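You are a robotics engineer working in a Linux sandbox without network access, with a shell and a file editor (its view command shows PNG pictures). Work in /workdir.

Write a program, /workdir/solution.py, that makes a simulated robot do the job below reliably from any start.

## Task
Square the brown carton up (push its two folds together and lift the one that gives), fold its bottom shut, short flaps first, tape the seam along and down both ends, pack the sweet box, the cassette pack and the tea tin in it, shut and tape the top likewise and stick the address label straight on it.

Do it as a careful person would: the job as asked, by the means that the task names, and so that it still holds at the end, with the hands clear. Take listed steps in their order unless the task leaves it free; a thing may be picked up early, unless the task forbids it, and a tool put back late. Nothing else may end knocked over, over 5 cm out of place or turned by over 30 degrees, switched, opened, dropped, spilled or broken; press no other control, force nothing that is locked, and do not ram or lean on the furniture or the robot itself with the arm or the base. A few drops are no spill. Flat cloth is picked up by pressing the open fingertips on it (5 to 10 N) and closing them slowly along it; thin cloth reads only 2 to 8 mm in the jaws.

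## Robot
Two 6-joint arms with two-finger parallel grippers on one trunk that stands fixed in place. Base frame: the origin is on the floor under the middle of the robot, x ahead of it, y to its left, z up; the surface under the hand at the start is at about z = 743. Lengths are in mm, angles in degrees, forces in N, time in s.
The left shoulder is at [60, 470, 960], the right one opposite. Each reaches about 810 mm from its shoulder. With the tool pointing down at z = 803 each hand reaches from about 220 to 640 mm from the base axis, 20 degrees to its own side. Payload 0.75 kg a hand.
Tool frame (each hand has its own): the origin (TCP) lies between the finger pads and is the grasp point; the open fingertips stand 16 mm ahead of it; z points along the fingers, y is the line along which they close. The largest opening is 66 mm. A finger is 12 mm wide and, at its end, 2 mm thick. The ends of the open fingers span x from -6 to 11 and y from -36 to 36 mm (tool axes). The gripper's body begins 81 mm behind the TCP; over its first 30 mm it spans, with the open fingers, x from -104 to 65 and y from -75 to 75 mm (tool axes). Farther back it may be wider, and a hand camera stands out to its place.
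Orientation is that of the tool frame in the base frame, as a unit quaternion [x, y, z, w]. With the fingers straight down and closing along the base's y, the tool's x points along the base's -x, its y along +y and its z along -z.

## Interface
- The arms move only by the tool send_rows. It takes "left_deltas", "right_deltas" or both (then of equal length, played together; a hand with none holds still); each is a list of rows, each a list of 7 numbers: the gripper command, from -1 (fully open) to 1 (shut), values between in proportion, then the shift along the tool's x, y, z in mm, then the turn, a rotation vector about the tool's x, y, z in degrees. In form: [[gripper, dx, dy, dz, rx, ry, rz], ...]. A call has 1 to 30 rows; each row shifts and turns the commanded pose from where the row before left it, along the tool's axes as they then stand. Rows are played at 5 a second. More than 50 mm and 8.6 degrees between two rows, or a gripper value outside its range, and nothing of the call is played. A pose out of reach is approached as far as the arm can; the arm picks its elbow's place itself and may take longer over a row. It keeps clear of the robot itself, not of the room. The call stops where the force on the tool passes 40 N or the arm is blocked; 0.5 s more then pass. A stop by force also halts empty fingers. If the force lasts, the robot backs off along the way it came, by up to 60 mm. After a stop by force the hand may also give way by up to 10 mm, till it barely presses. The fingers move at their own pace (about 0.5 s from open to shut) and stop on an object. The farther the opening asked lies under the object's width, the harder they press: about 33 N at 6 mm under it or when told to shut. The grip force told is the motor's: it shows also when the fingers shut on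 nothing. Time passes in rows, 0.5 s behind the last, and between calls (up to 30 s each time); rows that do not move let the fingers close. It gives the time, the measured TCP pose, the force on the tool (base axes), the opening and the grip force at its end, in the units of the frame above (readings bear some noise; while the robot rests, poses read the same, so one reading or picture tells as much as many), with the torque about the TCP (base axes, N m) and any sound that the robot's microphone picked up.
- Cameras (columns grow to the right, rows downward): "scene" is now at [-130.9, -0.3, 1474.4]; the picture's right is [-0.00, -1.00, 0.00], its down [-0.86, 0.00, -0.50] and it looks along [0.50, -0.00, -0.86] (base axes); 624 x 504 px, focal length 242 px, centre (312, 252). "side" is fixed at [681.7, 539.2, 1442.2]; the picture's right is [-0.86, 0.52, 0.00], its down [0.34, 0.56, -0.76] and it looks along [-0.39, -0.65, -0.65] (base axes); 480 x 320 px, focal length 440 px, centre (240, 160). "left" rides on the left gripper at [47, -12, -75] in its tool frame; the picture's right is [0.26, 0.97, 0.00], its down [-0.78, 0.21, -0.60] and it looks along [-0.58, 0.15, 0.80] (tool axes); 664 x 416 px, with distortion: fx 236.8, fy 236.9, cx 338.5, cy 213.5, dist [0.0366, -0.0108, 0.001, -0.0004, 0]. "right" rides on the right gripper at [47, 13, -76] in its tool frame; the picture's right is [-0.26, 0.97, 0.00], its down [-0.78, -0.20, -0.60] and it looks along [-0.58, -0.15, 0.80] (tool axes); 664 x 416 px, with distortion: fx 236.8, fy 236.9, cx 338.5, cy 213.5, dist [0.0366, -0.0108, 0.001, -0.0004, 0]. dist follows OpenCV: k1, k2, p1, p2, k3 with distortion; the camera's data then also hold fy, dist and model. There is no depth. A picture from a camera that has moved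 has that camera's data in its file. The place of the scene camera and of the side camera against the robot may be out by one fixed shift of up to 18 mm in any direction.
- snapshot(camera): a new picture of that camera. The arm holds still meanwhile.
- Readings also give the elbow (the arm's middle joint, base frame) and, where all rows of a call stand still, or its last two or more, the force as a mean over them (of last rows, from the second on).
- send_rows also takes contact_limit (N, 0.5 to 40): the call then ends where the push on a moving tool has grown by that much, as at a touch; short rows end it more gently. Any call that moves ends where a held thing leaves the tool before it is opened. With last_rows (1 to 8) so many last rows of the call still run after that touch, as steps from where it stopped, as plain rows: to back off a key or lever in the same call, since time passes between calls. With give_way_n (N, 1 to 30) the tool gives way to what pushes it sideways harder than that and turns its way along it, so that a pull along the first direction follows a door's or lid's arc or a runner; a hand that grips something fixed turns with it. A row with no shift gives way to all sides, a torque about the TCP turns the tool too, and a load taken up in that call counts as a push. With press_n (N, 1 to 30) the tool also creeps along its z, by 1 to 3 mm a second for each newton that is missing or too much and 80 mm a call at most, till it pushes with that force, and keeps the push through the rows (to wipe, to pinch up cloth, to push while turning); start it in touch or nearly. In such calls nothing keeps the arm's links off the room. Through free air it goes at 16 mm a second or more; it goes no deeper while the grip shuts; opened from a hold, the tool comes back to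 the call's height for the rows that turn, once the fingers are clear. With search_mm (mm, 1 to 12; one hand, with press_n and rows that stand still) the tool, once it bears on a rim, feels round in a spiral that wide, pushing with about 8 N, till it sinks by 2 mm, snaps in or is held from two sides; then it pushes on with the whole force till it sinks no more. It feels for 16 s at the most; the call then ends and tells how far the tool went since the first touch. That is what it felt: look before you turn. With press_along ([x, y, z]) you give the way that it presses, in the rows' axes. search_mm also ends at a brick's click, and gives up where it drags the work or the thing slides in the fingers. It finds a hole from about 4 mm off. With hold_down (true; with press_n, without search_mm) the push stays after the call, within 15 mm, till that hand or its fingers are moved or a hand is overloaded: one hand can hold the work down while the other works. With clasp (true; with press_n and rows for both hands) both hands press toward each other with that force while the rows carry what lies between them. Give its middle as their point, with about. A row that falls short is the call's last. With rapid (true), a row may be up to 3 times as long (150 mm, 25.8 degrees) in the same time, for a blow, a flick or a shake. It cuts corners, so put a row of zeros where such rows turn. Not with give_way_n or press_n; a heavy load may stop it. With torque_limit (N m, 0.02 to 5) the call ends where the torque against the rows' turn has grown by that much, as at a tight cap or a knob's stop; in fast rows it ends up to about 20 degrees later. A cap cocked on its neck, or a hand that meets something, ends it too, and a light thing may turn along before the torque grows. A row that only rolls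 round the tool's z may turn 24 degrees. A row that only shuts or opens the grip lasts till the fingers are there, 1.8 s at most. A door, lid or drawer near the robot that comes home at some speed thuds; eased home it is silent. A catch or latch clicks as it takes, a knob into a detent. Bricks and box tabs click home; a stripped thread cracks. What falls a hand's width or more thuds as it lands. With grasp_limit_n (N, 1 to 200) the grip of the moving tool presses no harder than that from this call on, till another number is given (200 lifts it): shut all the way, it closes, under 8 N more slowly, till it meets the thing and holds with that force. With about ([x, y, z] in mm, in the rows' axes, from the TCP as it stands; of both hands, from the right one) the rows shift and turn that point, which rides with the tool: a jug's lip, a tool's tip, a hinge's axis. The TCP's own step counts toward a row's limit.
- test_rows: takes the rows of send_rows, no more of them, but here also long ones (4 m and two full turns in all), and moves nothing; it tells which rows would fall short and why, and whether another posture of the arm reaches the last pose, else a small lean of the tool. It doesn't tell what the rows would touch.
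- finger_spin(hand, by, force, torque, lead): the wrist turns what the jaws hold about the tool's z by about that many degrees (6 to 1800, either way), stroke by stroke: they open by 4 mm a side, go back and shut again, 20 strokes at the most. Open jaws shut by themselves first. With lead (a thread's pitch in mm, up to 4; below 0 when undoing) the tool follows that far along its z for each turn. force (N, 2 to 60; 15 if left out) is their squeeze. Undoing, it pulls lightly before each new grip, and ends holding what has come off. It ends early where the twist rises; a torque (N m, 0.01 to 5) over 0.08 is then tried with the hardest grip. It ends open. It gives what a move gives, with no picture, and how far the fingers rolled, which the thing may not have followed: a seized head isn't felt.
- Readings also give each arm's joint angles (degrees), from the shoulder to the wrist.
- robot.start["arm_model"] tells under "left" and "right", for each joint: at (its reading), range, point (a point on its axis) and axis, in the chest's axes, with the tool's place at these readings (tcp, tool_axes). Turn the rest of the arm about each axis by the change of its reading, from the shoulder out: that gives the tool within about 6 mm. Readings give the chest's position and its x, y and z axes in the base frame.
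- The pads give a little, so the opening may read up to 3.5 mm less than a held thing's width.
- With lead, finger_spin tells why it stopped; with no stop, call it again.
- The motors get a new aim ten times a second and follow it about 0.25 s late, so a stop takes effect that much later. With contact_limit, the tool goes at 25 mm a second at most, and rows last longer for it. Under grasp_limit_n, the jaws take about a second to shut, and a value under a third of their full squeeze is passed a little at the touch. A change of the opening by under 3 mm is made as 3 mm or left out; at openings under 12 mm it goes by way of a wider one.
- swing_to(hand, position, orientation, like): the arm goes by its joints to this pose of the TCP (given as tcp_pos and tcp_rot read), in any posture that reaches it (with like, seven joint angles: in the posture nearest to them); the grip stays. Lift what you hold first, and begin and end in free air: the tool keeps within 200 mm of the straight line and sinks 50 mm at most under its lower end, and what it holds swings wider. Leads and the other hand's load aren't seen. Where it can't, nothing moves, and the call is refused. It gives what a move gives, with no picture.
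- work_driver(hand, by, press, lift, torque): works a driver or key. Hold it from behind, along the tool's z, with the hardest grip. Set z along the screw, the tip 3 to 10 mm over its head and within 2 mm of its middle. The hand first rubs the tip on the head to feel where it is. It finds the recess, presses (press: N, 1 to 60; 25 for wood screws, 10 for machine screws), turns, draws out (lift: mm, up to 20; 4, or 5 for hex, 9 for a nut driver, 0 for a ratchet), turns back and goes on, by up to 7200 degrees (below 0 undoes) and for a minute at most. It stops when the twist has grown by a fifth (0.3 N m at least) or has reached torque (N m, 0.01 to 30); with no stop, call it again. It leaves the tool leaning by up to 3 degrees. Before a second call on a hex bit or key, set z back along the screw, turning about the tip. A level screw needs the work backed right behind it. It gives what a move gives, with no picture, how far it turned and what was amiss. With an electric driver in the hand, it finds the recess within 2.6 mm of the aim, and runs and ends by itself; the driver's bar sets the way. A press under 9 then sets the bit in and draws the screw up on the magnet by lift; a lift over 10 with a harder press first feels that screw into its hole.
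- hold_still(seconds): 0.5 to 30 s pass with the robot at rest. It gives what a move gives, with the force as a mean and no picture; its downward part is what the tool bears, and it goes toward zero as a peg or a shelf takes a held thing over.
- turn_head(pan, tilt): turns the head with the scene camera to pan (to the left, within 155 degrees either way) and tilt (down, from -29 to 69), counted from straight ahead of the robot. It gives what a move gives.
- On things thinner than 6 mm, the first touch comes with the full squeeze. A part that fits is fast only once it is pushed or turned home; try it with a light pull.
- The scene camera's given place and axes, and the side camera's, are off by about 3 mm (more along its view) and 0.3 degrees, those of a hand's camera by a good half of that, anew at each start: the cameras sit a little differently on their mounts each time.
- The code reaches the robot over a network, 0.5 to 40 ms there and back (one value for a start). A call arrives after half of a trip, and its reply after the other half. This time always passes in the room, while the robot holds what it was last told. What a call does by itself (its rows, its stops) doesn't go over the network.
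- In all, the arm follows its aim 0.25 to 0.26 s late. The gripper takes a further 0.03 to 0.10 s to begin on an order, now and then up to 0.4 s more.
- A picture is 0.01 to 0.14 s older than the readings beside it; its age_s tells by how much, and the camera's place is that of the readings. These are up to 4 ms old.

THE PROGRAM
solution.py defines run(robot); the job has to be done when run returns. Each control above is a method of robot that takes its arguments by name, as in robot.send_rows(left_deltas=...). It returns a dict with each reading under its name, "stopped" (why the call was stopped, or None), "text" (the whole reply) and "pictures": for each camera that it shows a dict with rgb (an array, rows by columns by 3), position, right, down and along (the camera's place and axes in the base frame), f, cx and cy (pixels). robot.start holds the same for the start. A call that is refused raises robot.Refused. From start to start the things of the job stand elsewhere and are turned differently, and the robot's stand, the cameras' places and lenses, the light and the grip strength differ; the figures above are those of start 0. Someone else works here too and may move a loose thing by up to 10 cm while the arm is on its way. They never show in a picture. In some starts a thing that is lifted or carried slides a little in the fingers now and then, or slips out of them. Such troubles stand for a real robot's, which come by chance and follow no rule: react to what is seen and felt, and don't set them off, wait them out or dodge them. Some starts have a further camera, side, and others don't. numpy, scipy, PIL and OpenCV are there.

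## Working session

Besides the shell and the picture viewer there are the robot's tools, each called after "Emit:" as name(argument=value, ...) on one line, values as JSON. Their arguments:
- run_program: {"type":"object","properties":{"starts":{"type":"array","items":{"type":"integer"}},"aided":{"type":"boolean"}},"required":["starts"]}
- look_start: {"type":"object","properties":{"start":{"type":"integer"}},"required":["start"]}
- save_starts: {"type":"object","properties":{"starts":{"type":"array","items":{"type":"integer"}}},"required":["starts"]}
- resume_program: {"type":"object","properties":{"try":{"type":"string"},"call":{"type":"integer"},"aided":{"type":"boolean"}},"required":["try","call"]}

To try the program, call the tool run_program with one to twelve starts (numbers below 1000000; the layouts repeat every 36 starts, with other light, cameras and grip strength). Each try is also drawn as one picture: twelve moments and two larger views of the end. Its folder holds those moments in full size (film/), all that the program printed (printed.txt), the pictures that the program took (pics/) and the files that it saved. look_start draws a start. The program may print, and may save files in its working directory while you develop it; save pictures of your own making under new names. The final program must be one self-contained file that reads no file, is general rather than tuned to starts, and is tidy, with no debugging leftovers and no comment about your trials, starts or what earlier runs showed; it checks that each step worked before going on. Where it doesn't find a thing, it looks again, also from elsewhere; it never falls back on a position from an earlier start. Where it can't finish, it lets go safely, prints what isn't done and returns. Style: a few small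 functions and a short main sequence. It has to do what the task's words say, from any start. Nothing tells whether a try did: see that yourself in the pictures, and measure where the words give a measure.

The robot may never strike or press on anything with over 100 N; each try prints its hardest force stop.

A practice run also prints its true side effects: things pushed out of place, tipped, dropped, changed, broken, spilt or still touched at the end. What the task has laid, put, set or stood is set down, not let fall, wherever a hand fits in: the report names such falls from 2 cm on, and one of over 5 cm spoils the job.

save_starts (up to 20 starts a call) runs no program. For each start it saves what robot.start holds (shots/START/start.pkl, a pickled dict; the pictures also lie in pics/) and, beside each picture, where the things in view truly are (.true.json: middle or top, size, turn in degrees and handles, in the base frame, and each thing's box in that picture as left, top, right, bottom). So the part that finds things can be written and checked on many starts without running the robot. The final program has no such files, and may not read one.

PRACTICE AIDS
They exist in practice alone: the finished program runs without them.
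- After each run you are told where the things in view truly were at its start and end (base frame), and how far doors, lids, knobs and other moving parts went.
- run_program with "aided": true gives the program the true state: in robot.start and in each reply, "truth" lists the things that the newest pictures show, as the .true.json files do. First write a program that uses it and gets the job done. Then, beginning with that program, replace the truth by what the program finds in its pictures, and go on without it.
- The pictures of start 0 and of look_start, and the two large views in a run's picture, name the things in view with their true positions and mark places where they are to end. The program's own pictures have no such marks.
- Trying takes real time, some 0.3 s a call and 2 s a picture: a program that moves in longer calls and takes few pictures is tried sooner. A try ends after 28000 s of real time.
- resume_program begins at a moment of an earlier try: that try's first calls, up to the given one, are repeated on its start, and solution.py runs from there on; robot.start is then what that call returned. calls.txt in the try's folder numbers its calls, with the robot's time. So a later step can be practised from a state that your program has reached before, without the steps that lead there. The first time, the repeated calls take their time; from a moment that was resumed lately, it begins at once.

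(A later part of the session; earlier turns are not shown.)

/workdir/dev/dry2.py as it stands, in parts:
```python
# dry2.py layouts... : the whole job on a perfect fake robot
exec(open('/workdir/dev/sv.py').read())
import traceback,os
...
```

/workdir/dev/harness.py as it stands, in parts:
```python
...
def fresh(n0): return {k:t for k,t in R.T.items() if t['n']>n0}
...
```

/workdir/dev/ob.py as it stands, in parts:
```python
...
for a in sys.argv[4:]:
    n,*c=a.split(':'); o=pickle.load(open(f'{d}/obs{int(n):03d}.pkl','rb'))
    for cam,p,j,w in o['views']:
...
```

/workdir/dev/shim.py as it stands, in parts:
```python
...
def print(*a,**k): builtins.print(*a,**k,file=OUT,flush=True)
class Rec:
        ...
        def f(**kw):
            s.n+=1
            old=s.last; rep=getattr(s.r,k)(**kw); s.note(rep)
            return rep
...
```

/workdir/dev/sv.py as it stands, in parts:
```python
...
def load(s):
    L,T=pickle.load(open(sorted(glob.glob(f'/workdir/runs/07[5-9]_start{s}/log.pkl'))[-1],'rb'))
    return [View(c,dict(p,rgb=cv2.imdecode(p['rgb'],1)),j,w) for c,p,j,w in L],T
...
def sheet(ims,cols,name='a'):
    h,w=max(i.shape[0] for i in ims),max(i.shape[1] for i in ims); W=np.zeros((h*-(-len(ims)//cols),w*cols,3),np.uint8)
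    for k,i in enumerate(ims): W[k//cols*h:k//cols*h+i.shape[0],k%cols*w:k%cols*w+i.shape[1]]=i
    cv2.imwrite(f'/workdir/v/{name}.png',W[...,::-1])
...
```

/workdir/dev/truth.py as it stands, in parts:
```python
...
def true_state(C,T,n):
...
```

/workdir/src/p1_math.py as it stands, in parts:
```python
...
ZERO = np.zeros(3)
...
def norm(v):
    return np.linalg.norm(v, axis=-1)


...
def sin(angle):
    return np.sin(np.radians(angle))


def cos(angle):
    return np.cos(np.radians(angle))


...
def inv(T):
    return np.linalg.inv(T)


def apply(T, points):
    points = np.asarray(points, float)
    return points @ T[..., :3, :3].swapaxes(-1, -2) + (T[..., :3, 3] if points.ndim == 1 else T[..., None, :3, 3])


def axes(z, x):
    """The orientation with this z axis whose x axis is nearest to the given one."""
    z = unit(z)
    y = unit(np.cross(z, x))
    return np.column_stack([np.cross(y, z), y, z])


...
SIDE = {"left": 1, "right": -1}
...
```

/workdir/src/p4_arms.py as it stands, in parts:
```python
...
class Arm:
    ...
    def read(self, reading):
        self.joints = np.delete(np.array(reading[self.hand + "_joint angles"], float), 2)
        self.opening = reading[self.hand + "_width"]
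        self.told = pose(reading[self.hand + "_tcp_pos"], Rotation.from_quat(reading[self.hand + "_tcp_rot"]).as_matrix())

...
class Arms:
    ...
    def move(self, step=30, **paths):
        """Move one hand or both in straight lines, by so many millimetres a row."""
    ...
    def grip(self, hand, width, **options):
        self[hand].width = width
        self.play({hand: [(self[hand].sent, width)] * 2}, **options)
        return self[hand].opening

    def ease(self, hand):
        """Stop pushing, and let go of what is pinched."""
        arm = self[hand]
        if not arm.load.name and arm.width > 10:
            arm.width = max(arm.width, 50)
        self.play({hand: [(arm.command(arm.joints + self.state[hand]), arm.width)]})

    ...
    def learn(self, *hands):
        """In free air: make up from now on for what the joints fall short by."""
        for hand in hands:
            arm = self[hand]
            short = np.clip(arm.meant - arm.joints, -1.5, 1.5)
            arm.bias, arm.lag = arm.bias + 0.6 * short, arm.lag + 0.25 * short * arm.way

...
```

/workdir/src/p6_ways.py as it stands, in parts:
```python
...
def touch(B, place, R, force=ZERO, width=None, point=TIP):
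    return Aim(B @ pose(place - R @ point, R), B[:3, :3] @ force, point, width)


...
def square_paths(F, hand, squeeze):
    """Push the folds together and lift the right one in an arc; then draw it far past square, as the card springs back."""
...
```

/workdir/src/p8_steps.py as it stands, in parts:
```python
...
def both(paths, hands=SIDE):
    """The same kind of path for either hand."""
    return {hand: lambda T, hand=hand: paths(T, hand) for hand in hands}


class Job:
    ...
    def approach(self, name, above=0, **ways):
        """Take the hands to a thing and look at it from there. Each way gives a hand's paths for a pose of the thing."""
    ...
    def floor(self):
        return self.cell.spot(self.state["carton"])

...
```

```bash
cd /workdir && ./outs
```

```text
== 086_start1
0:survey@1  dz (1.5) tape(4 1 0) cart(4 1 0)
 plan g11(546 -593 26) s6(380 -130 -90) t-3(460 -110 -50)
1:shelve@45   o4 held tea t err (6 3 -3) 2
2:shelve@63 3:shelve@82 4:shove_gun@101 5:drag@103   o16 carto (2) (0 0 0 0) (367 -137 -79) 
  o18 carto (2) (0 0 0 0) (369 -134 -83) 
  o20 carto (2) (0 0 0 0) (373 -135 -85) 
6:square@157   o24 carto (92) (0 0 0 0) (384 -164 -84) 
7:roll@176 8:bend@191 [192 left hand out of reach, approached as far as the arm can: row 24 (row 24: the arm can't take that po] FAILED left hand out of reach, approached as far as the arm can bend fold approach
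[196 left hand out of reach, approached as far as the arm can: row 4 (row 4: joint 6 at its end (1 is at ] [198 left hand out of reach, approached as far as the arm can: row 1 (row 1: the arm can't take that pose] FAILED row 1 steps farther than a row can; nothing moved bend fold approach
   !! 214 stopped in row 21 (left hand): the held thing left the tool; the commanded pose is no [-2.0, 3.4, 0.9] [1.2, 1.4, 1.1]
9:slide@220 10:tape@233  m fold 240 (-2 6 21)(13 12 -5) (0 1 20)(-3 2 -3) 88.5
 m hold 247 (-6 5 19)(-2 0 -4) (-1 -1 21)(-3 3 -3) 88.5
  o35 held tape  err (6 1 2) 7
  o37 held tape  err (-4 -6 1) 89
 m near 269 (-5 4 21)(-1 -1 -2) (4 3 -2)(2 -1 -2) rol (161 0 -62) 90 (-55 -18 23) 21.6
[270 rip, rip] [271 rip, rip]  m up 271 (-5 4 21)(-1 -1 -3) (4 2 7)(-2 1 -2) rol (38 5 15) 106 (-57 -18 22) 21.9
 m aside 272 (0 0 24)(-1 -2 -3) (5 1 6)(-2 2 -2) rol (37 3 15) 106 (-56 -18 22) 21.9
[273 rip, rip, rip, rip]  m along 274 (-4 1 26)(-1 -2 -3) (0 -11 -4)(2 0 -4) rol (-132 13 0) 88 (-56 -20 23) 21.6
[275 rip]  m down 275 (-3 2 24)(-1 -2 -3) (-0 0 4)(17 -5 2) rol (-87 25 10) 84 (-56 -18 24) 22.3
 m cut 277 (-2 2 26)(-1 -2 -3) (-2 -8 -9)(0 3 -8) rol (-162 0 34) 89 (-56 -20 23) 21.9
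[278 snap] [279 right hand out of reach, approached as far as the arm can: row 5 (row 5: the arm can't take that pos] FAILED right hand out of reach, approached as far as the arm can tape put reach
KeyError('too many failures') [('run', 1712), ('run', 1557), ('attempt', 1550), ('let_go', 1657)]
cpu 61 t 526.4
== 086_start8
0:survey@1  dz (1.0) tape(4 1 0)
 plan g11(425 -783 -17) s6(380 -105 -98) t-4(460 -110 -50)
1:shelve@47 2:shelve@66 3:shelve@85 4:shove_gun@104 5:drag@106   o16 carto (2) (0 0 0 0) (392 -110 -109) 
  o18 carto (2) (0 0 0 0) (386 -103 -104) 
  o20 carto (2) (0 0 0 0) (385 -101 -103) 
6:square@158   o24 carto (2) (0 0 0 0) (389 -86 -101) 
  o25 carto (2) (0 0 0 0) (393 -70 -100) 
  o26 carto (2) (0 0 0 0) (396 -54 -99) 
FAILED the carton is not where it was seen square approach
[188 thud]   o27 carto (2) (0 0 0 0) (398 -43 -99) 
  o29 carto (2) (0 0 0 0) (401 -23 -99) 
  o30 carto (2) (0 0 0 0) (407 -9 -99) 
  o31 carto (2) (0 0 0 0) (413 8 -98) 
FAILED the carton is not where it was seen square approach
[230 thud] FAILED the right hand does not get at the carton square approach reach
KeyError('too many failures') [('run', 1712), ('run', 1557), ('attempt', 1550), ('let_go', 1657)]
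cpu 59 t 355.2
== 086_start16
0:survey@1  dz (0.1) tape(5 4 1) cart(4 4 0) leaf(3 4 0)
 plan g11(384 -648 0) s6(380 -130 -90) t-3(460 -110 -50)
1:shelve@47 2:shelve@66 3:shelve@85 4:shove_gun@103 5:drag@117   o18 carto (2) (0 0 0 0) (383 -137 -87) 
6:square@128    !! 158 stopped in row 10 (left hand): the force on the tool passed its limit at 40 N (the re [-3.6, 4.4, 0.2] [2.2, -0.8, 1.0]
FAILED stopped in row 10 (left hand): the force on the tool passed its limit  square follow follow
   !! 192 stopped in row 10 (left hand): the force on the tool passed its limit at 40 N (the re [-1.2, 3.3, 0.2] [1.0, -1.7, -0.6]
FAILED stopped in row 10 (left hand): the force on the tool passed its limit  square follow follow
  o26 carto (2) (0 0 0 0) (379 -116 -82) 
  o27 carto (2) (0 0 0 0) (390 -94 -77) 
  o28 carto (2) (0 0 0 0) (391 -77 -72) 
FAILED the carton is not where it was seen square approach
KeyError('too many failures') [('run', 1712), ('run', 1557), ('attempt', 1550), ('let_go', 1657)]
cpu 54 t 363.6
== 086_start20
0:survey@1  dz (2.3) cass(-1 4 0) tea (2 4 0)
 plan g11(415 -657 4) s6(380 -130 -90) t-2(460 -110 -50)
1:shelve@47 2:shelve@66 FAILED the tea tin is not in the hand shelve pick feel
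  o7 tea t (597 244 0) 
  o9 held tea t err (0 -8 -8) 1
  o10 held tea t err (8 5 -2) 1
  o11 tea t (57 71 0) 
3:shelve@106   o13 held sweet err (-3 5 -5) 0
  o14 held sweet err (0 0 -11) 2
4:shove_gun@124 5:drag@126   o18 carto (2) (0 0 0 0) (399 -138 -97) 
  o20 carto (2) (0 0 0 0) (396 -134 -95) 
  o22 carto (2) (0 0 0 0) (389 -132 -94) 
6:square@165 7:roll@184 8:bend@199 [202 right hand out of reach, approached as far as the arm can: row 2 (row 2: the arm can't take that pos] FAILED right hand out of reach, approached as far as the arm can bend fold approach
9:slide@220   o30 carto (89) (0 89 0 83) (461 -116 -50) 
10:tape@233  m fold 240 (5 2 13)(21 15 -6) (-1 -5 21)(-1 -3 -2) 90.4
 m hold 247 (-1 1 18)(-6 -4 -5) (-2 -3 20)(-1 -3 -3) 90.3
  o35 held tape  err (18 0 -3) 10
FAILED the right hand does not get at the carton tape approach reach
KeyError('too many failures') [('run', 1712), ('run', 1557), ('attempt', 1550), ('let_go', 1657)]
cpu 57 t 476.0
== 086_start27
0:survey@1 [26 left hand out of reach, approached as far as the arm can: row 16 (row 16: the arm can't take that po] FAILED left hand out of reach, approached as far as the arm can survey survey travel
 dz (0.2) tea (2 4 0)
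 plan g6(576 -780 14) s6(405 -130 -90) t-4(460 -110 -50)
1:shelve@77    !! 85 stopped in row 7 (left hand): the held thing left the tool; the commanded pose is now [-1.6, 0.9, -1.0] [0.4, 1.1, 0.2]
FAILED stopped in row 7 (left hand): the held thing left the tool; the comman shelve pick rise
2:shelve@112 3:shelve@131 4:shove_gun@151 5:drag@153   o17 carto (2) (0 0 0 0) (395 -147 -54) 
  o19 carto (2) (0 0 0 0) (395 -140 -75) 
  o21 carto (2) (0 0 0 0) (396 -137 -82) 
  o23 carto (2) (0 0 0 0) (401 -136 -84) 
6:square@210 7:roll@239   o28 carto (84) (0 0 0 0) (402 -133 -86) 
8:bend@254    !! 260 stopped in row 21 (left hand): the held thing left the tool; the commanded pose is no [-2.4, 5.8, -2.2] [-0.7, -1.6, 0.7]
  o30 carto (90) (-1 92 -1 88) (407 -136 -88) 
9:slide@266 10:tape@279  m fold 286 (3 7 22)(10 8 -7) (-5 -4 20)(-3 1 -3) 88.0
  o34 carto (88) (90 92 51 91) (471 -104 -52) 
 m hold 296 (-5 5 15)(-1 -3 -4) (-1 1 19)(-1 2 -3) 88.0
  o38 held tape  err (1 -2 9) 10
[312 thud]    !! 312 stopped in row 28 (right hand): the held thing left the tool; the commanded pose is n [3.5, -2.1, 4.6] [-2.0, -1.0, -2.0]
FAILED stopped in row 28 (right hand): the held thing left the tool; the comm tape approach reach
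KeyError('too many failures') [('run', 1712), ('run', 1557), ('attempt', 1550), ('let_go', 1657)]
cpu 57 t 565.5
== 086_start33
0:survey@1  dz (0.8)
 plan g9(568 -598 1) s5(455 -105 -82) t-3(460 -110 -50)
1:shelve@47 2:shelve@65    !! 75 stopped in row 2 (left hand): the held thing left the tool; the commanded pose is now [-3.1, 1.1, -1.1] [-0.4, 0.7, -0.4]
FAILED stopped in row 2 (left hand): the held thing left the tool; the comman shelve pick grip
  o7 casse (472 317 177) 
FAILED the cassette pack is not in the hand shelve pick feel
FAILED the cassette pack is not in the hand shelve pick feel
KeyError('too many failures') [('run', 1712), ('run', 1557), ('attempt', 1550), ('let_go', 1657)]
cpu 57 t 234.2
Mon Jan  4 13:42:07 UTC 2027
```

```bash
cd /workdir && cat > dev/obm.py <<'EOF'
# obm.py cols scale run/obs:cams ... : pictures of observations from several runs
exec(open('/workdir/dev/sv.py').read())
ims=[]
for a in sys.argv[3:]:
    r,a=a.split('/'); n,*c=a.split(':'); d=glob.glob(f'/workdir/runs/{r.replace("_","_start")}')[0]; o=pickle.load(open(f'{d}/obs{int(n):03d}.pkl','rb'))
    for cam,p,j,w in o['views']:
        if not c or cam[0] in c[0]:
            im=cv2.imdecode(p['rgb'],1)
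            if cam=='scene': im=cv2.resize(im[110:318,150:482],None,fx=2,fy=2,interpolation=cv2.INTER_CUBIC)
            im=cv2.resize(im,None,fx=float(sys.argv[2]),fy=float(sys.argv[2]),interpolation=cv2.INTER_AREA); cv2.putText(im,r+'/'+n+cam,(2,12),0,.45,(0,255,255)); ims.append(im)
sheet(ims,int(sys.argv[1]))
EOF
python3 dev/obm.py 3 0.7 086_8/24 086_16/26; sed -n '150,160p' runs/086_start16/calls.txt; sed -n '70,77p' runs/086_start33/calls.txt
```

```text
150 257.9 s send_rows
151 262.2 s send_rows
152 262.9 s send_rows
153 263.7 s send_rows
154 263.7 s snapshot
155 263.7 s snapshot
156 263.7 s snapshot
157 265.4 s send_rows
158 267.9 s send_rows
159 267.9 s snapshot
160 268.6 s send_rows
70 164.1 s snapshot
71 164.1 s snapshot
72 166.1 s send_rows
73 167.7 s send_rows
74 169.6 s send_rows
75 170.7 s send_rows
76 170.7 s snapshot
77 171.4 s send_rows
```

View /workdir/v/a.png

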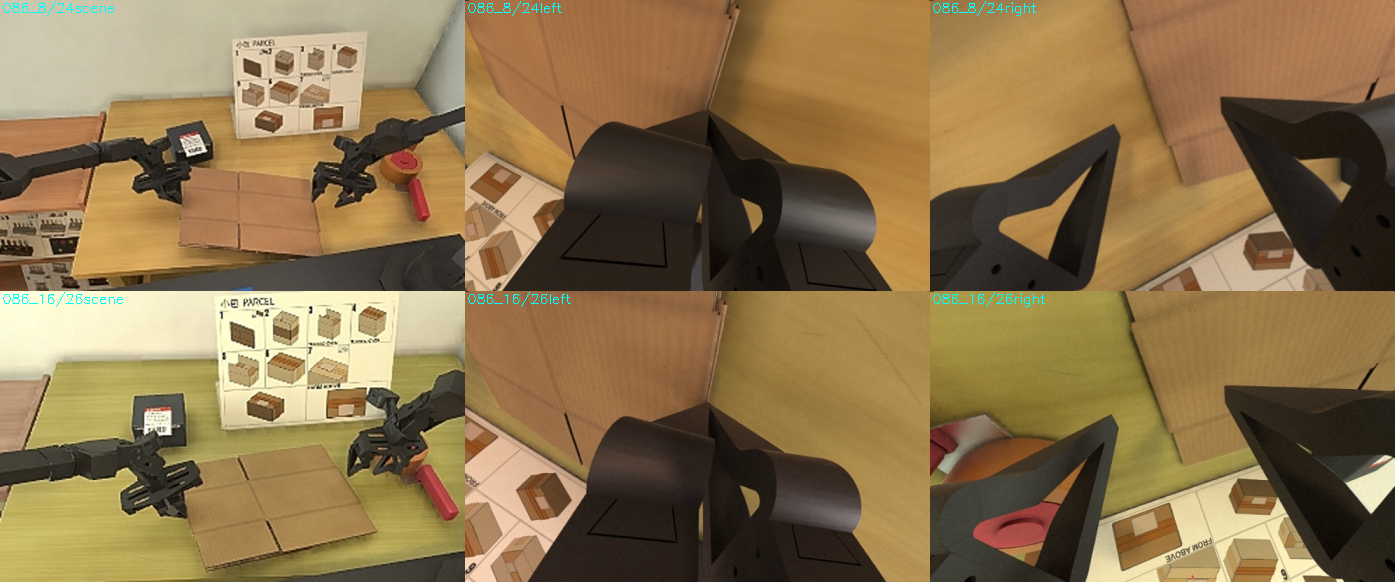

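```bash
cd /workdir; for r in 013 014 015 016 017; do echo == $r; for d in runs/${r}*; do cut -c1-150 $d/out.txt | head -24; done; done; sed -n '/^def main/,$p' runs/016*/solution.py | head -40
```

```text
== 013
     [380.0, 9.0, 745.0] -91.0 0 lw=2
===== 40 40 1 9 13
3.3 8.1 [-6. 15. 10.] [ -6. -16.   7.] (2.0, 1.0) (2.0, 3.0) (2.0, 5.0) [-7. 15. 11.] [  3. -12.  -5.]
     [382.0, 10.0, 745.0] -91.0 0 lw=2
===== 40 40 1 9 20
3.1 5.9 [-7. 21. 13.] [ -8. -25.  13.] (2.0, 1.0) (2.0, 3.0) (2.0, 4.0) [-7. 22. 15.] [  4. -19.  -4.]
     [383.0, 13.0, 745.0] -92.0 0 lw=2
===== 40 5 1 5 13
1.1 2.5 [-9. 15.  9.] [ -7. -17.   6.] (2.0, 2.0) (2.0, 4.0) (2.0, 6.0) [-8. 16. 10.] [ -1. -12.  -3.]
     [383.0, 15.0, 745.0] -92.0 0 lw=2
===== 40 5 1 5 20
0.8 2.2 [-11.  23.  15.] [ -9. -25.  12.] (2.0, 1.0) (2.0, 3.0) (2.0, 5.0) [-12.  26.  19.] [ -2. -18.  -3.]
     [385.0, 16.0, 745.0] -92.0 0 lw=2
===== 40 18 -1 4 20
3.0 2.7 [-8. 21. 13.] [-13. -25.  19.] (2.0, 0.0) (2.0, 1.0) (2.0, 3.0) [-7. 20. 14.] [ -1. -16.  -4.]
     [387.0, 18.0, 745.0] -93.0 0 lw=2
===== 40 40 1 11 20
0.8 5.2 [-5. 19. 12.] [ -6. -24.  10.] (2.0, 1.0) (2.0, 3.0) (2.0, 5.0) [-6. 19. 12.] [  4. -17.  -4.]
     [386.0, 20.0, 745.0] -93.0 0 lw=2
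===== 40 40 1 7 20
0.7 4.0 [-6. 20. 11.] [ -9. -27.  16.] (2.0, 3.0) (2.0, 4.0) (2.0, 6.0) [-9. 21. 16.] [  2. -18.  -3.]
     [385.0, 23.0, 745.0] -93.0 0 lw=2
===== 30 40 1 9 20
0.9 5.3 [-6. 20.  9.] [ -8. -24.  10.] (2.0, 1.0) (2.0, 3.0) (2.0, 4.0) [-5. 19.  9.] [  4. -16.  -4.]
== 014
     [380.0, 9.0, 745.0] -91.0 0 lw=2
===== 27 1 18 -1 3 15
[-109.6    1.4    4.4] [258.   -0.1   4. ] [-2. 20.  4.] [ -5. -20.   2.] (2.0, 1.0) (2.0, 2.0) (2.0, 4.0) [-4. 19.  4.] [ -1. -16.  -4.]
     [380.0, 13.0, 745.0] -90.0 0 lw=2
===== 27 1 18 -1 3 25
[-108.6    0.9    4. ] [258.6   3.4   4.8] [-5. 29.  2.] [ -1. -27.   1.] (3.1, 0.0) (5.6, 0.0) [-4. 32.  7.] [  1. -28.  -3.]
     [375.0, 18.0, 745.0] -90.0 0 lw=2
===== 27 1 18 -1 3 32
[-108.9   -2.1    2.6] [257.5   0.9   3.9] [-3. 37.  3.] [ -4. -39.   2.] (2.0, 1.0) (2.0, 3.0) (2.0, 5.0) [-2. 35.  1.] [  1. -32.  -4.]
     [376.0, 30.0, 745.0] -90.0 0 lw=2
===== 27 1 40 1 9 32
[-108.1   -0.3    4. ] [258.7  -5.3   7.9] [-2. 31.  2.] [ -3. -31.   2.] (2.0, 2.0) (2.0, 4.0) (2.0, 6.0) [-2. 32.  1.] [  3. -29.  -4.]
     [376.0, 30.0, 751.0] -89.0 0 lw=2
===== 27 1 5 1 4 32
[-108.8   -1.1    4. ] [261.7  -2.7   2.9] [-4. 35.  2.] [ -2. -35.  -0.] (4.0, 1.0) (6.5, 1.0) [-4. 34.  1.] [  0. -31.  -2.]
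     [382.0, 46.0, 745.0] -89.0 0 lw=2
===== 20 -1 18 -1 3 20
l 68.9 [407. 193. 800.] e [0. 0. 0.] F [ 2.  3. -4.] w 64.7 stopped in row 5 (right hand): the force on the tool passed its limit at 48 N (the reading
r 68.9 [ 395. -243.  798.] e [0. 0. 0.] F [ 1. -4. -4.] w 65.0 stopped in row 5 (right hand): the force on the tool passed its limit at 48 N (the read
l 70.8 [408. 198. 769.] e [0. 0. 0.] F [ 1.  2. -1.] w 65.0 stopped in row 8 (right hand): the force on the tool passed its limit at 40 N (the reading
r 70.8 [ 405. -247.  772.] e [0. 0. 0.] F [ 2. -4. -2.] w 65.1 stopped in row 8 (right hand): the force on the tool passed its limit at 40 N (the read
l 73.0 [397. 165. 769.] e [0. 0. 0.] F [0. 0. 8.] w 61.7 stopped in row 8 (right hand): the force on the tool passed its limit at 43 N (the readings a
r 73.0 [ 396. -213.  771.] e [0. 0. 0.] F [-2. -5.  5.] w 65.9 stopped in row 8 (right hand): the force on the tool passed its limit at 43 N (the read
[-171.5   -2.9    0.3] [259.7 -24.1   3.3] [0. 0. 8.] [-2. -5.  5.] (5.3, 8.0) [ 0.  3. 15.] [ 2. -4. -3.]
== 015
     [380.0, 9.0, 745.0] -91.0 0 lw=2
===== 40 3 12 4
12 [-109.8    3.5] [260.6   3.7] (2.0, 2) (2.0, 3) (2.0, 5) 16.0 -12.0
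18 [-109.5    3.8] [260.4   4.1] (2.2, 1) (6.7, 0) 20.0 -15.0
     [375.0, 14.0, 745.0] -90.0 0 lw=2
===== 40 4.5 12 4
12 [-109.6    3. ] [260.5   3.7] (2.0, 1) (2.0, 3) (2.0, 5) 14.0 -11.0
18 [-109.1    3.4] [260.9   3.4] (2.0, 1) (2.0, 3) (8.7, 0) 19.0 -17.0
     [378.0, 17.0, 745.0] -90.0 0 lw=2
===== 40 1.5 12 4
12 [-109.5    2.3] [261.1   3. ] (2.0, 1) (2.0, 3) (2.0, 5) 15.0 -12.0
18 [-109.4    2.4] [260.4   3.3] (2.0, 1) (2.0, 3) (2.0, 5) 23.0 -18.0
24 [-108.5    2.5] [260.6   3.8] (2.0, 1) (2.0, 3) (2.0, 5) 29.0 -25.0
30 [-108.7    2.6] [260.7   2.8] (2.0, 2) (2.0, 4) (2.0, 6) 32.0 -29.0
     [380.0, 42.0, 745.0] -88.0 0 lw=2
===== 40 3 40 10
12 [-109.7    3.7] [258.9   8.2] (2.0, 0) (2.0, 2) (2.0, 4) 14.0 -10.0
18 [-109.8    4.1] [257.3   7.6] (2.0, 1) (2.0, 3) (2.0, 5) 20.0 -15.0
24 [-108.8    3.8] [258.3   7.7] (2.0, 1) (2.0, 3) (2.0, 5) 24.0 -19.0
30 [-108.9    4.6] [257.9   7.7] (4.9, 0) 30.0 -25.0
     [376.0, 48.0, 745.0] -87.0 0 lw=2
===== 40 3 40 11.5
12 [-110.2    2.9] [259.    9.1] (2.0, 1) (2.0, 3) (2.0, 5) 13.0 -9.0
18 [-109.9    3.3] [258.3  10.3] (3.4, 0) (5.8, 0) 19.0 -14.0
== 016
     [380.0, 9.0, 745.0] -91.0 0 lw=2
===== 18 8 32 12 12
[-106.7    4.5] [263.6   3.8] (23, 12, 2.1, 4) (26, 12, 7.1, 0) 17.0 -19.0
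===== 18 32 8 12 12
[-106.9    2. ] [262.9   3.4] (29, 12, 2.0, 4) (26, 12, 7.2, 0) 20.0 -16.0
===== 25 8 32 12 12
[-108.2    1.9] [262.3   3.7] (20, 12, 2.1, 4) (23, 12, 7.7, 0) 24.0 -26.0
===== 25 32 8 12 12
[-107.2    2.5] [261.7   3.8] (29, 12, 2.0, 4) (26, 12, 7.1, 0) 28.0 -23.0
===== 22 20 20 4 28
[-107.9    2.8] [263.    2.9] (20, 4, 7.2, 1) 24.0 -20.0
===== 22 20 20 28 4
[-106.1    3.6] [262.1   3.7] (20, 22, 2.0, 5) (20, 19, 6.5, 1) 24.0 -22.0
===== 22 16 16 4 28
[-108.6    2.2] [264.    2.4] (16, 25, 2.0, 4) (16, 28, 2.0, 5) 26.0 -21.0
===== 22 24 24 4 28
[-108.2    1.9] [263.    3.4] (24, 4, 5.6, 0) 27.0 -22.0
===== 22 40 40 4 28
[-107.8    2.4] [263.2   3.3] (40, 25, 2.0, 5) (40, 28, 2.0, 5) 26.0 -20.0
===== 14 8 32 15 15
[-108.9    0.8] [261.6   3.2] (29, 15, 2.0, 3) (32, 15, 2.0, 3) 13.0 -12.0
     [366.0, 132.0, 745.0] -82.0 0 lw=2
== 017
     [380.0, 9.0, 745.0] -91.0 0 lw=2
     [380.0, 4.0, 745.0] -91.0 0 lw=7
l 36.0 [388. 123. 761.] e [ 3.6 -1.8  3.1] F [ 6. 20.  1.] w 0.0 
r 36.0 [ 379. -256.  794.] e [ 2.1 -0.5  1. ] F [  4. -23.   1.] w 0.0 
     [381.0, 5.0, 745.0] -91.0 0 lw=14
l 37.4 [388. 124. 761.] e [ 4.3 -0.8  2.8] F [ 4. 14. -2.] w 0.0 
r 37.4 [ 379. -248.  819.] e [ 1.3 -0.9  1.8] F [  2. -16.   3.] w 0.0 
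     [381.0, 6.0, 745.0] -91.0 0 lw=24
l 38.7 [388. 126. 760.] e [ 4.3 -0.1  2.7] F [ 1. 12.  3.] w 0.0 
r 38.7 [ 380. -235.  843.] e [ 1.8 -1.   3.9] F [ -3. -15.   4.] w 0.0 
     [382.0, 6.0, 745.0] -91.0 0 lw=35
l 40.3 [389. 127. 759.] e [4.5 0.9 2.3] F [1. 9. 2.] w 0.0 
r 40.3 [ 381. -208.  873.] e [ 2.7 -0.   5.7] F [-0. -9.  4.] w 0.0 
     [382.0, 6.0, 745.0] -91.0 0 lw=50
l 41.9 [386. 125. 758.] e [ 2.  -2.7  2. ] F [ 1.  2. -0.] w 0.0 
r 41.9 [ 377. -172.  893.] e [-1.8  3.8  5.5] F [-3. -4.  0.] w 0.0 
     [379.0, 2.0, 746.0] -91.0 1 lw=68
l 43.4 [386. 124. 758.] e [ 1.9 -4.3  2.9] F [1. 1. 1.] w 0.0 
r 43.4 [ 376. -136.  894.] e [-3.3  2.7 -3.7] F [-4. -4.  1.] w 0.0 
     [380.0, 3.0, 773.0] -91.0 14 lw=63
l 44.8 [387. 127. 756.] e [ 2.9 -1.6  1.2] F [ 1.  2. -1.] w 0.0 
r 44.8 [ 379. -113.  896.] e [-0.6 -0.3 -3.4] F [-4. -8.  2.] w 0.0 
     [381.0, 13.0, 791.0] -90.0 25 lw=50
l 49.6 [388. 191. 784.] e [ 2.5 -0.4  1. ] F [ 5. -2. -4.] w 0.0 
def main(b):
    b.quiet=True
    b.snap('scene'); T=b.T; st(b)
    z=743
    def fr():
        global u,v,w,f
        c=np.array([*T['brown carton']['centre'][:2],z]); C=rot('z',T['brown carton']['yaw'])
        u,v,w=C.T; f=lambda *a:c+C@a
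    def tl(p,t,g=1): R=frame(sind(t)*u-cosd(t)*w,x=-v); return p-R@[2,-2,16],R,g
    def tr(p,t,g=1): R=frame(-sind(t)*u-cosd(t)*w,x=-v); return p-R@[2,2,16],R,g
    def tipz(h,y=0): p,R=b.pose(h); d=p+R@[2,y,16]-f(0,0,0); return np.array([d@u,d@w])
    for F,l0,l1,r0,r1,zl in[(18,8,32,12,12,1.5),(18,32,8,12,12,1.5),(25,8,32,12,12,1.5),(25,32,8,12,12,1.5),(22,20,20,4,28,1.5),(22,20,20,28,4,1.5),(22,16,16,4,28,1.5),(22,24,24,4,28,1.5),(22,40,40,4,28,1.5),(14,8,32,15,15,1.5)]:
        fr(); print('=====',F,l0,l1,r0,r1); lt,rt,zr=l0,r0,4
        b.both([tl(f(-123,0,60),lt),tl(f(-123,0,25),lt)],[tr(f(274,0,60),rt),tr(f(274,0,25),rt)],learn=True)
        b.both([tl(f(-123,0,zl),lt),tl(f(-110,0,zl),lt)],[tr(f(274,0,zr),rt),tr(f(260,0,zr),rt)],step=8)
        b.push={'left':u*F,'right':-u*F}
        b.both([tl(f(-105,0,zl),lt)]*3,[tr(f(264,0,zr),rt)]*3,step=8)
        o=[tipz('left',-2),tipz('right',2)]
        for lt,rt in zip(np.linspace(l0,l1,9),np.linspace(r0,r1,9)):
            if b.both([tl(f(-105,0,zl),lt)],[tr(f(264,0,zr+14),rt)],step=8): break
            o.append((int(lt),int(rt),T['left wall']['now'],int(T['brown carton']['centre'][2]-745)))
            if T['left wall']['now']>4: break
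        print(*o[:2],*o[2:][-2:],b.F('left')[1].round(),b.F('right')[1].round())
        b.push={'left':u*0,'right':-u*0}
        b.both([tl(f(-115,0,zl),lt),tl(f(-128,0,zl),lt)],[tr(f(262,0,zr),rt),tr(f(278,0,zr),rt)],step=8)
    st(b)
```

```bash
cd /workdir && cat > /tmp/x.py <<'EOF'
def square(J):
    A=J.arms; T=R.T
    def upd(): n0=R.n; R.snapshot(camera='scene'); J.state.update(true_state(J.cell,fresh(n0),'carton')); return J.floor()
    P=J.approach("carton", **both(lambda _, hand: square_paths(J.floor(), hand, 20)))
    way={h:-np.sign(P[h]['near'][0].T[:3,0]@J.floor()[:3,1]) for h in SIDE}
    def aim(h,u,z,t,force=ZERO,w=0):
        Rr=axes((SIDE[h]*sin(t),0,-cos(t)),-way[h]*Y); width,point=(w,(2,-(2+w/2)*way[h],16)) if h=='left' else (66,(2,-33*way[h],12))
        return touch(F,(u,0,z),Rr,force,width,np.array(point,float))
    def tips(L,Q): return [f(apply(inv(F)@A[h].tool,a.point)[::2],1)+f((F[:3,:3].T@R.last[h+'_wrist_force'])[::2]) for h,a in zip(SIDE,(L,Q))]
    for S,lt,w,rt,zr in [(14,(23,18,29),0,17,7.5),(14,(23,18,29),0,11,7.5),(14,(23,18,29),0,8,11),(14,(23,18,29),4,11,7.5),(14,(32,30,40),4,11,7.5),(14,(45,40,50),0,11,7.5),(14,(23,18,29),0,25,11),(20,(23,15,32),0,11,7.5),(20,(23,18,29),0,17,7.5)]:
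      F=upd(); zl=(w+4)*sin(lt[0])-.5; print('\n==',S,lt,w,rt,zr,end=' ')
      try:
        L=lambda *a:aim('left',*a,w=w); Q=lambda *a:aim('right',*a)
        A.move(10,left=[L(-123,40,lt[0]),L(-123,14,lt[0])],right=[Q(274,40,rt),Q(274,17,rt)]); A.learn(*SIDE)
        A.move(6,left=[L(-123,zl,lt[0]),L(-110,zl,lt[0]),*[L(-110,zl,lt[0],X*S)]*3],right=[Q(270,zr,rt),Q(260,zr,rt),*[Q(260,zr,rt,-X*S)]*3])
        print(*tips(L(0,0,0),Q(0,0,0)),end=' | ')
        for i,t in enumerate([lt[0],lt[0],(lt[0]+lt[1])/2,lt[1],lt[0],(lt[0]+lt[2])/2,lt[2],lt[0]]):
            A.move(8,left=[L(-108,zl,t,X*S)],right=[Q(260,zr+14,rt,-X*S)])
            if T['left wall']['now']>4: break
        print(i,T['left wall']['now'],*tips(L(0,0,0),Q(0,0,0)),end=' ')
        A.move(8,left=[L(-115,zl,lt[0]),L(-128,zl+3,lt[0])],right=[Q(262,zr,rt),Q(278,zr+3,rt)])
      except Failed as e:
        for h in SIDE: A.ease(h)
      c=T['brown carton']['centre']; A.move(10,left=[L(-135,30,lt[0])],right=[Q(278,30,rt)]); d=np.subtract(T['brown carton']['centre'],c)
      if norm(d)>5: print('STUCK',f(d),end=' '); A.grip('left',20); print(f(np.subtract(T['brown carton']['centre'],c)),end='')
Job.square=square
EOF
./mk TRUTH=2 MAXF=0 CK=runs/086_start8/ck6.pkl STOP=7 X=/tmp/x.py
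```

```text
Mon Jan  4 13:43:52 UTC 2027
resume at call 158
```

Emit:
resume_program(try="086_start8", call=158, aided=true)

```text
start 8: the program ran to its end; ended at 380 s after 114 calls; force stops 0; side effects: pc tea is still touched; pc sweet is still touched; pc tapes is still touched; picture: runs/087_start8/film.png
truly, at the start (base frame, mm): brown carton middle [382.0, -237.0, 733.0], turned -111.0 degrees; sweet box middle [455.0, 0.0, 749.0], turned -62.0 degrees; brown carton inside top [338.0, -220.0, 810.0], turned -111.0 degrees; cassette pack middle [407.0, 166.0, 766.0], turned -173.0 degrees; tea tin middle [517.0, 172.0, 766.0], turned 15.0 degrees; address label middle [610.0, -29.0, 806.0], turned -79.0 degrees; brown carton left wall middle [395.0, -205.0, 739.0], turned to 2.0 degrees (shut 90.0, open 0.0); brown carton left bottom flap middle [313.0, -173.0, 739.0], turned to 0.0 degrees (shut 90.0, open 0.0); brown carton front bottom flap middle [297.0, -204.0, 733.0], turned to 0.0 degrees (shut 90.0, open 0.0); brown carton left top flap middle [476.0, -236.0, 739.0], turned to 0.0 degrees (shut 90.0, open 0.0); brown carton front top flap middle [467.0, -270.0, 733.0], turned to 0.0 degrees (shut 90.0, open 0.0); brown carton back wall middle [328.0, -377.0, 742.0], turned to 178.0 degrees (shut 90.0, open 0.0); brown carton back bottom flap middle [243.0, -344.0, 742.0], turned to 0.0 degrees (shut 90.0, open 0.0); brown carton back top flap middle [413.0, -410.0, 742.0], turned to 0.0 degrees (shut 90.0, open 0.0); label feeder middle [647.0, -22.0, 769.0], turned -79.0 degrees
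truly, at the end (base frame, mm): brown carton middle [411.0, -16.0, 733.0], turned -108.0 degrees; sweet box middle [-51.0, 2.0, 851.0], turned 30.0 degrees; brown carton inside top [366.0, -1.0, 810.0], turned -108.0 degrees; cassette pack middle [50.0, -77.0, 868.0], turned 180.0 degrees; tea tin middle [52.0, 77.0, 868.0], turned 16.0 degrees; address label middle [610.0, -29.0, 806.0], turned -79.0 degrees; brown carton right wall middle [353.0, -192.0, 735.0], turned to 2.0 degrees (shut 90.0, open 0.0); brown carton left wall middle [422.0, 18.0, 739.0], turned to 2.0 degrees (shut 90.0, open 0.0); brown carton back wall middle [364.0, -158.0, 742.0], turned to 178.0 degrees (shut 90.0, open 0.0); brown carton right bottom flap middle [270.0, -164.0, 735.0], turned to -0.1 degrees (shut 90.0, open 0.0); brown carton right top flap middle [436.0, -219.0, 735.0], turned to -0.1 degrees (shut 90.0, open 0.0); brown carton left bottom flap middle [339.0, 45.0, 739.0], turned to -0.0 degrees (shut 90.0, open 0.0); brown carton left top flap middle [505.0, -10.0, 739.0], turned to 0.0 degrees (shut 90.0, open 0.0); brown carton back bottom flap middle [277.0, -129.0, 742.0], turned to 0.2 degrees (shut 90.0, open 0.0); brown carton back top flap middle [451.0, -187.0, 742.0], turned to 0.2 degrees (shut 90.0, open 0.0); brown carton front bottom flap middle [324.0, 13.0, 733.0], turned to 0.4 degrees (shut 90.0, open 0.0)
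truly, parts that move: brown carton left wall turns from 90 (shut) to 0 (open) degrees: 2 at the start, 2 to 7.4 on the way, 2 at the end; brown carton left bottom flap turns from 90 (shut) to 0 (open) degrees: 0 at the start, 0 to 0 on the way, -0 at the end; brown carton front bottom flap turns from 90 (shut) to 0 (open) degrees: 0 at the start, 0 to 0.4 on the way, 0.4 at the end; brown carton left top flap turns from 90 (shut) to 0 (open) degrees: 0 at the start, 0 to 0 on the way, 0 at the end; brown carton front top flap turns from 90 (shut) to 0 (open) degrees: 0 at the start, 0 to 0.1 on the way, 0.1 at the end; brown carton back wall turns from 90 (shut) to 0 (open) degrees: 178 at the start, 172.6 to 178 on the way, 178 at the end; brown carton back bottom flap turns from 90 (shut) to 0 (open) degrees: 0 at the start, 0 to 0.2 on the way, 0.2 at the end; brown carton back top flap turns from 90 (shut) to 0 (open) degrees: 0 at the start, 0 to 0.2 on the way, 0.2 at the end
```

```bash
cd /workdir && ./outs
```

```text
== 087_start8
6:square@159 
== 14 (23, 18, 29) 0 17 7.5 (-86.1 8.4)(-3 1) (247.5 11.2)(2 3) | 7 2.0 (-82.2 15.0)(-4 2) (247.6 27.3)(0 -4) 
== 14 (23, 18, 29) 0 11 7.5 (-84.1 9.8)(-4 0) (247.1 11.0)(2 -1) | 7 2.0 (-80.8 11.6)(-3 2) (242.4 30.6)(-3 -4) 
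== 14 (23, 18, 29) 0 8 11 (-109.1 -1.0)(-17 2) (258.4 12.0)(18 2) | 0 7.4 (-108.6 -1.1)(-19 5) (258.3 25.7)(17 -4) 
== 14 (23, 18, 29) 4 11 7.5 (-108.5 2.5)(-17 2) (258.6 9.5)(17 2) | 7 2.1 (-108.4 2.3)(-18 -1) (258.2 23.6)(14 -4) 
== 14 (32, 30, 40) 4 11 7.5 (-104.0 7.4)(-12 1) (257.7 9.8)(14 0) | 7 2.0 (-104.1 5.2)(-14 -1) (256.4 24.5)(12 -4) 
== 14 (45, 40, 50) 0 11 7.5 (-109.4 2.0)(-18 8) (258.0 10.0)(19 1) | 7 2.0 (-109.2 1.6)(-17 -1) (258.2 23.3)(15 -5) 
== 14 (23, 18, 29) 0 25 11 (-109.0 2.6)(-19 0) (259.0 12.5)(18 3) | 0 7.4 (-108.5 1.5)(-19 1) (258.9 26.2)(16 -4) 
== 20 (23, 15, 32) 0 11 7.5 (-108.9 3.1)(-24 1) (258.5 9.0)(25 0) | 7 2.1 (-111.3 1.1)(-19 -4) (255.8 26.0)(18 -3) 
== 20 (23, 18, 29) 0 17 7.5 (-109.5 1.5)(-26 2) (258.6 10.0)(30 2) | 7 2.0 (-110.4 3.4)(-21 -2) (256.9 23.9)(19 -4) cpu 1 t 380.4
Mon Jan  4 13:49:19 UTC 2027
```

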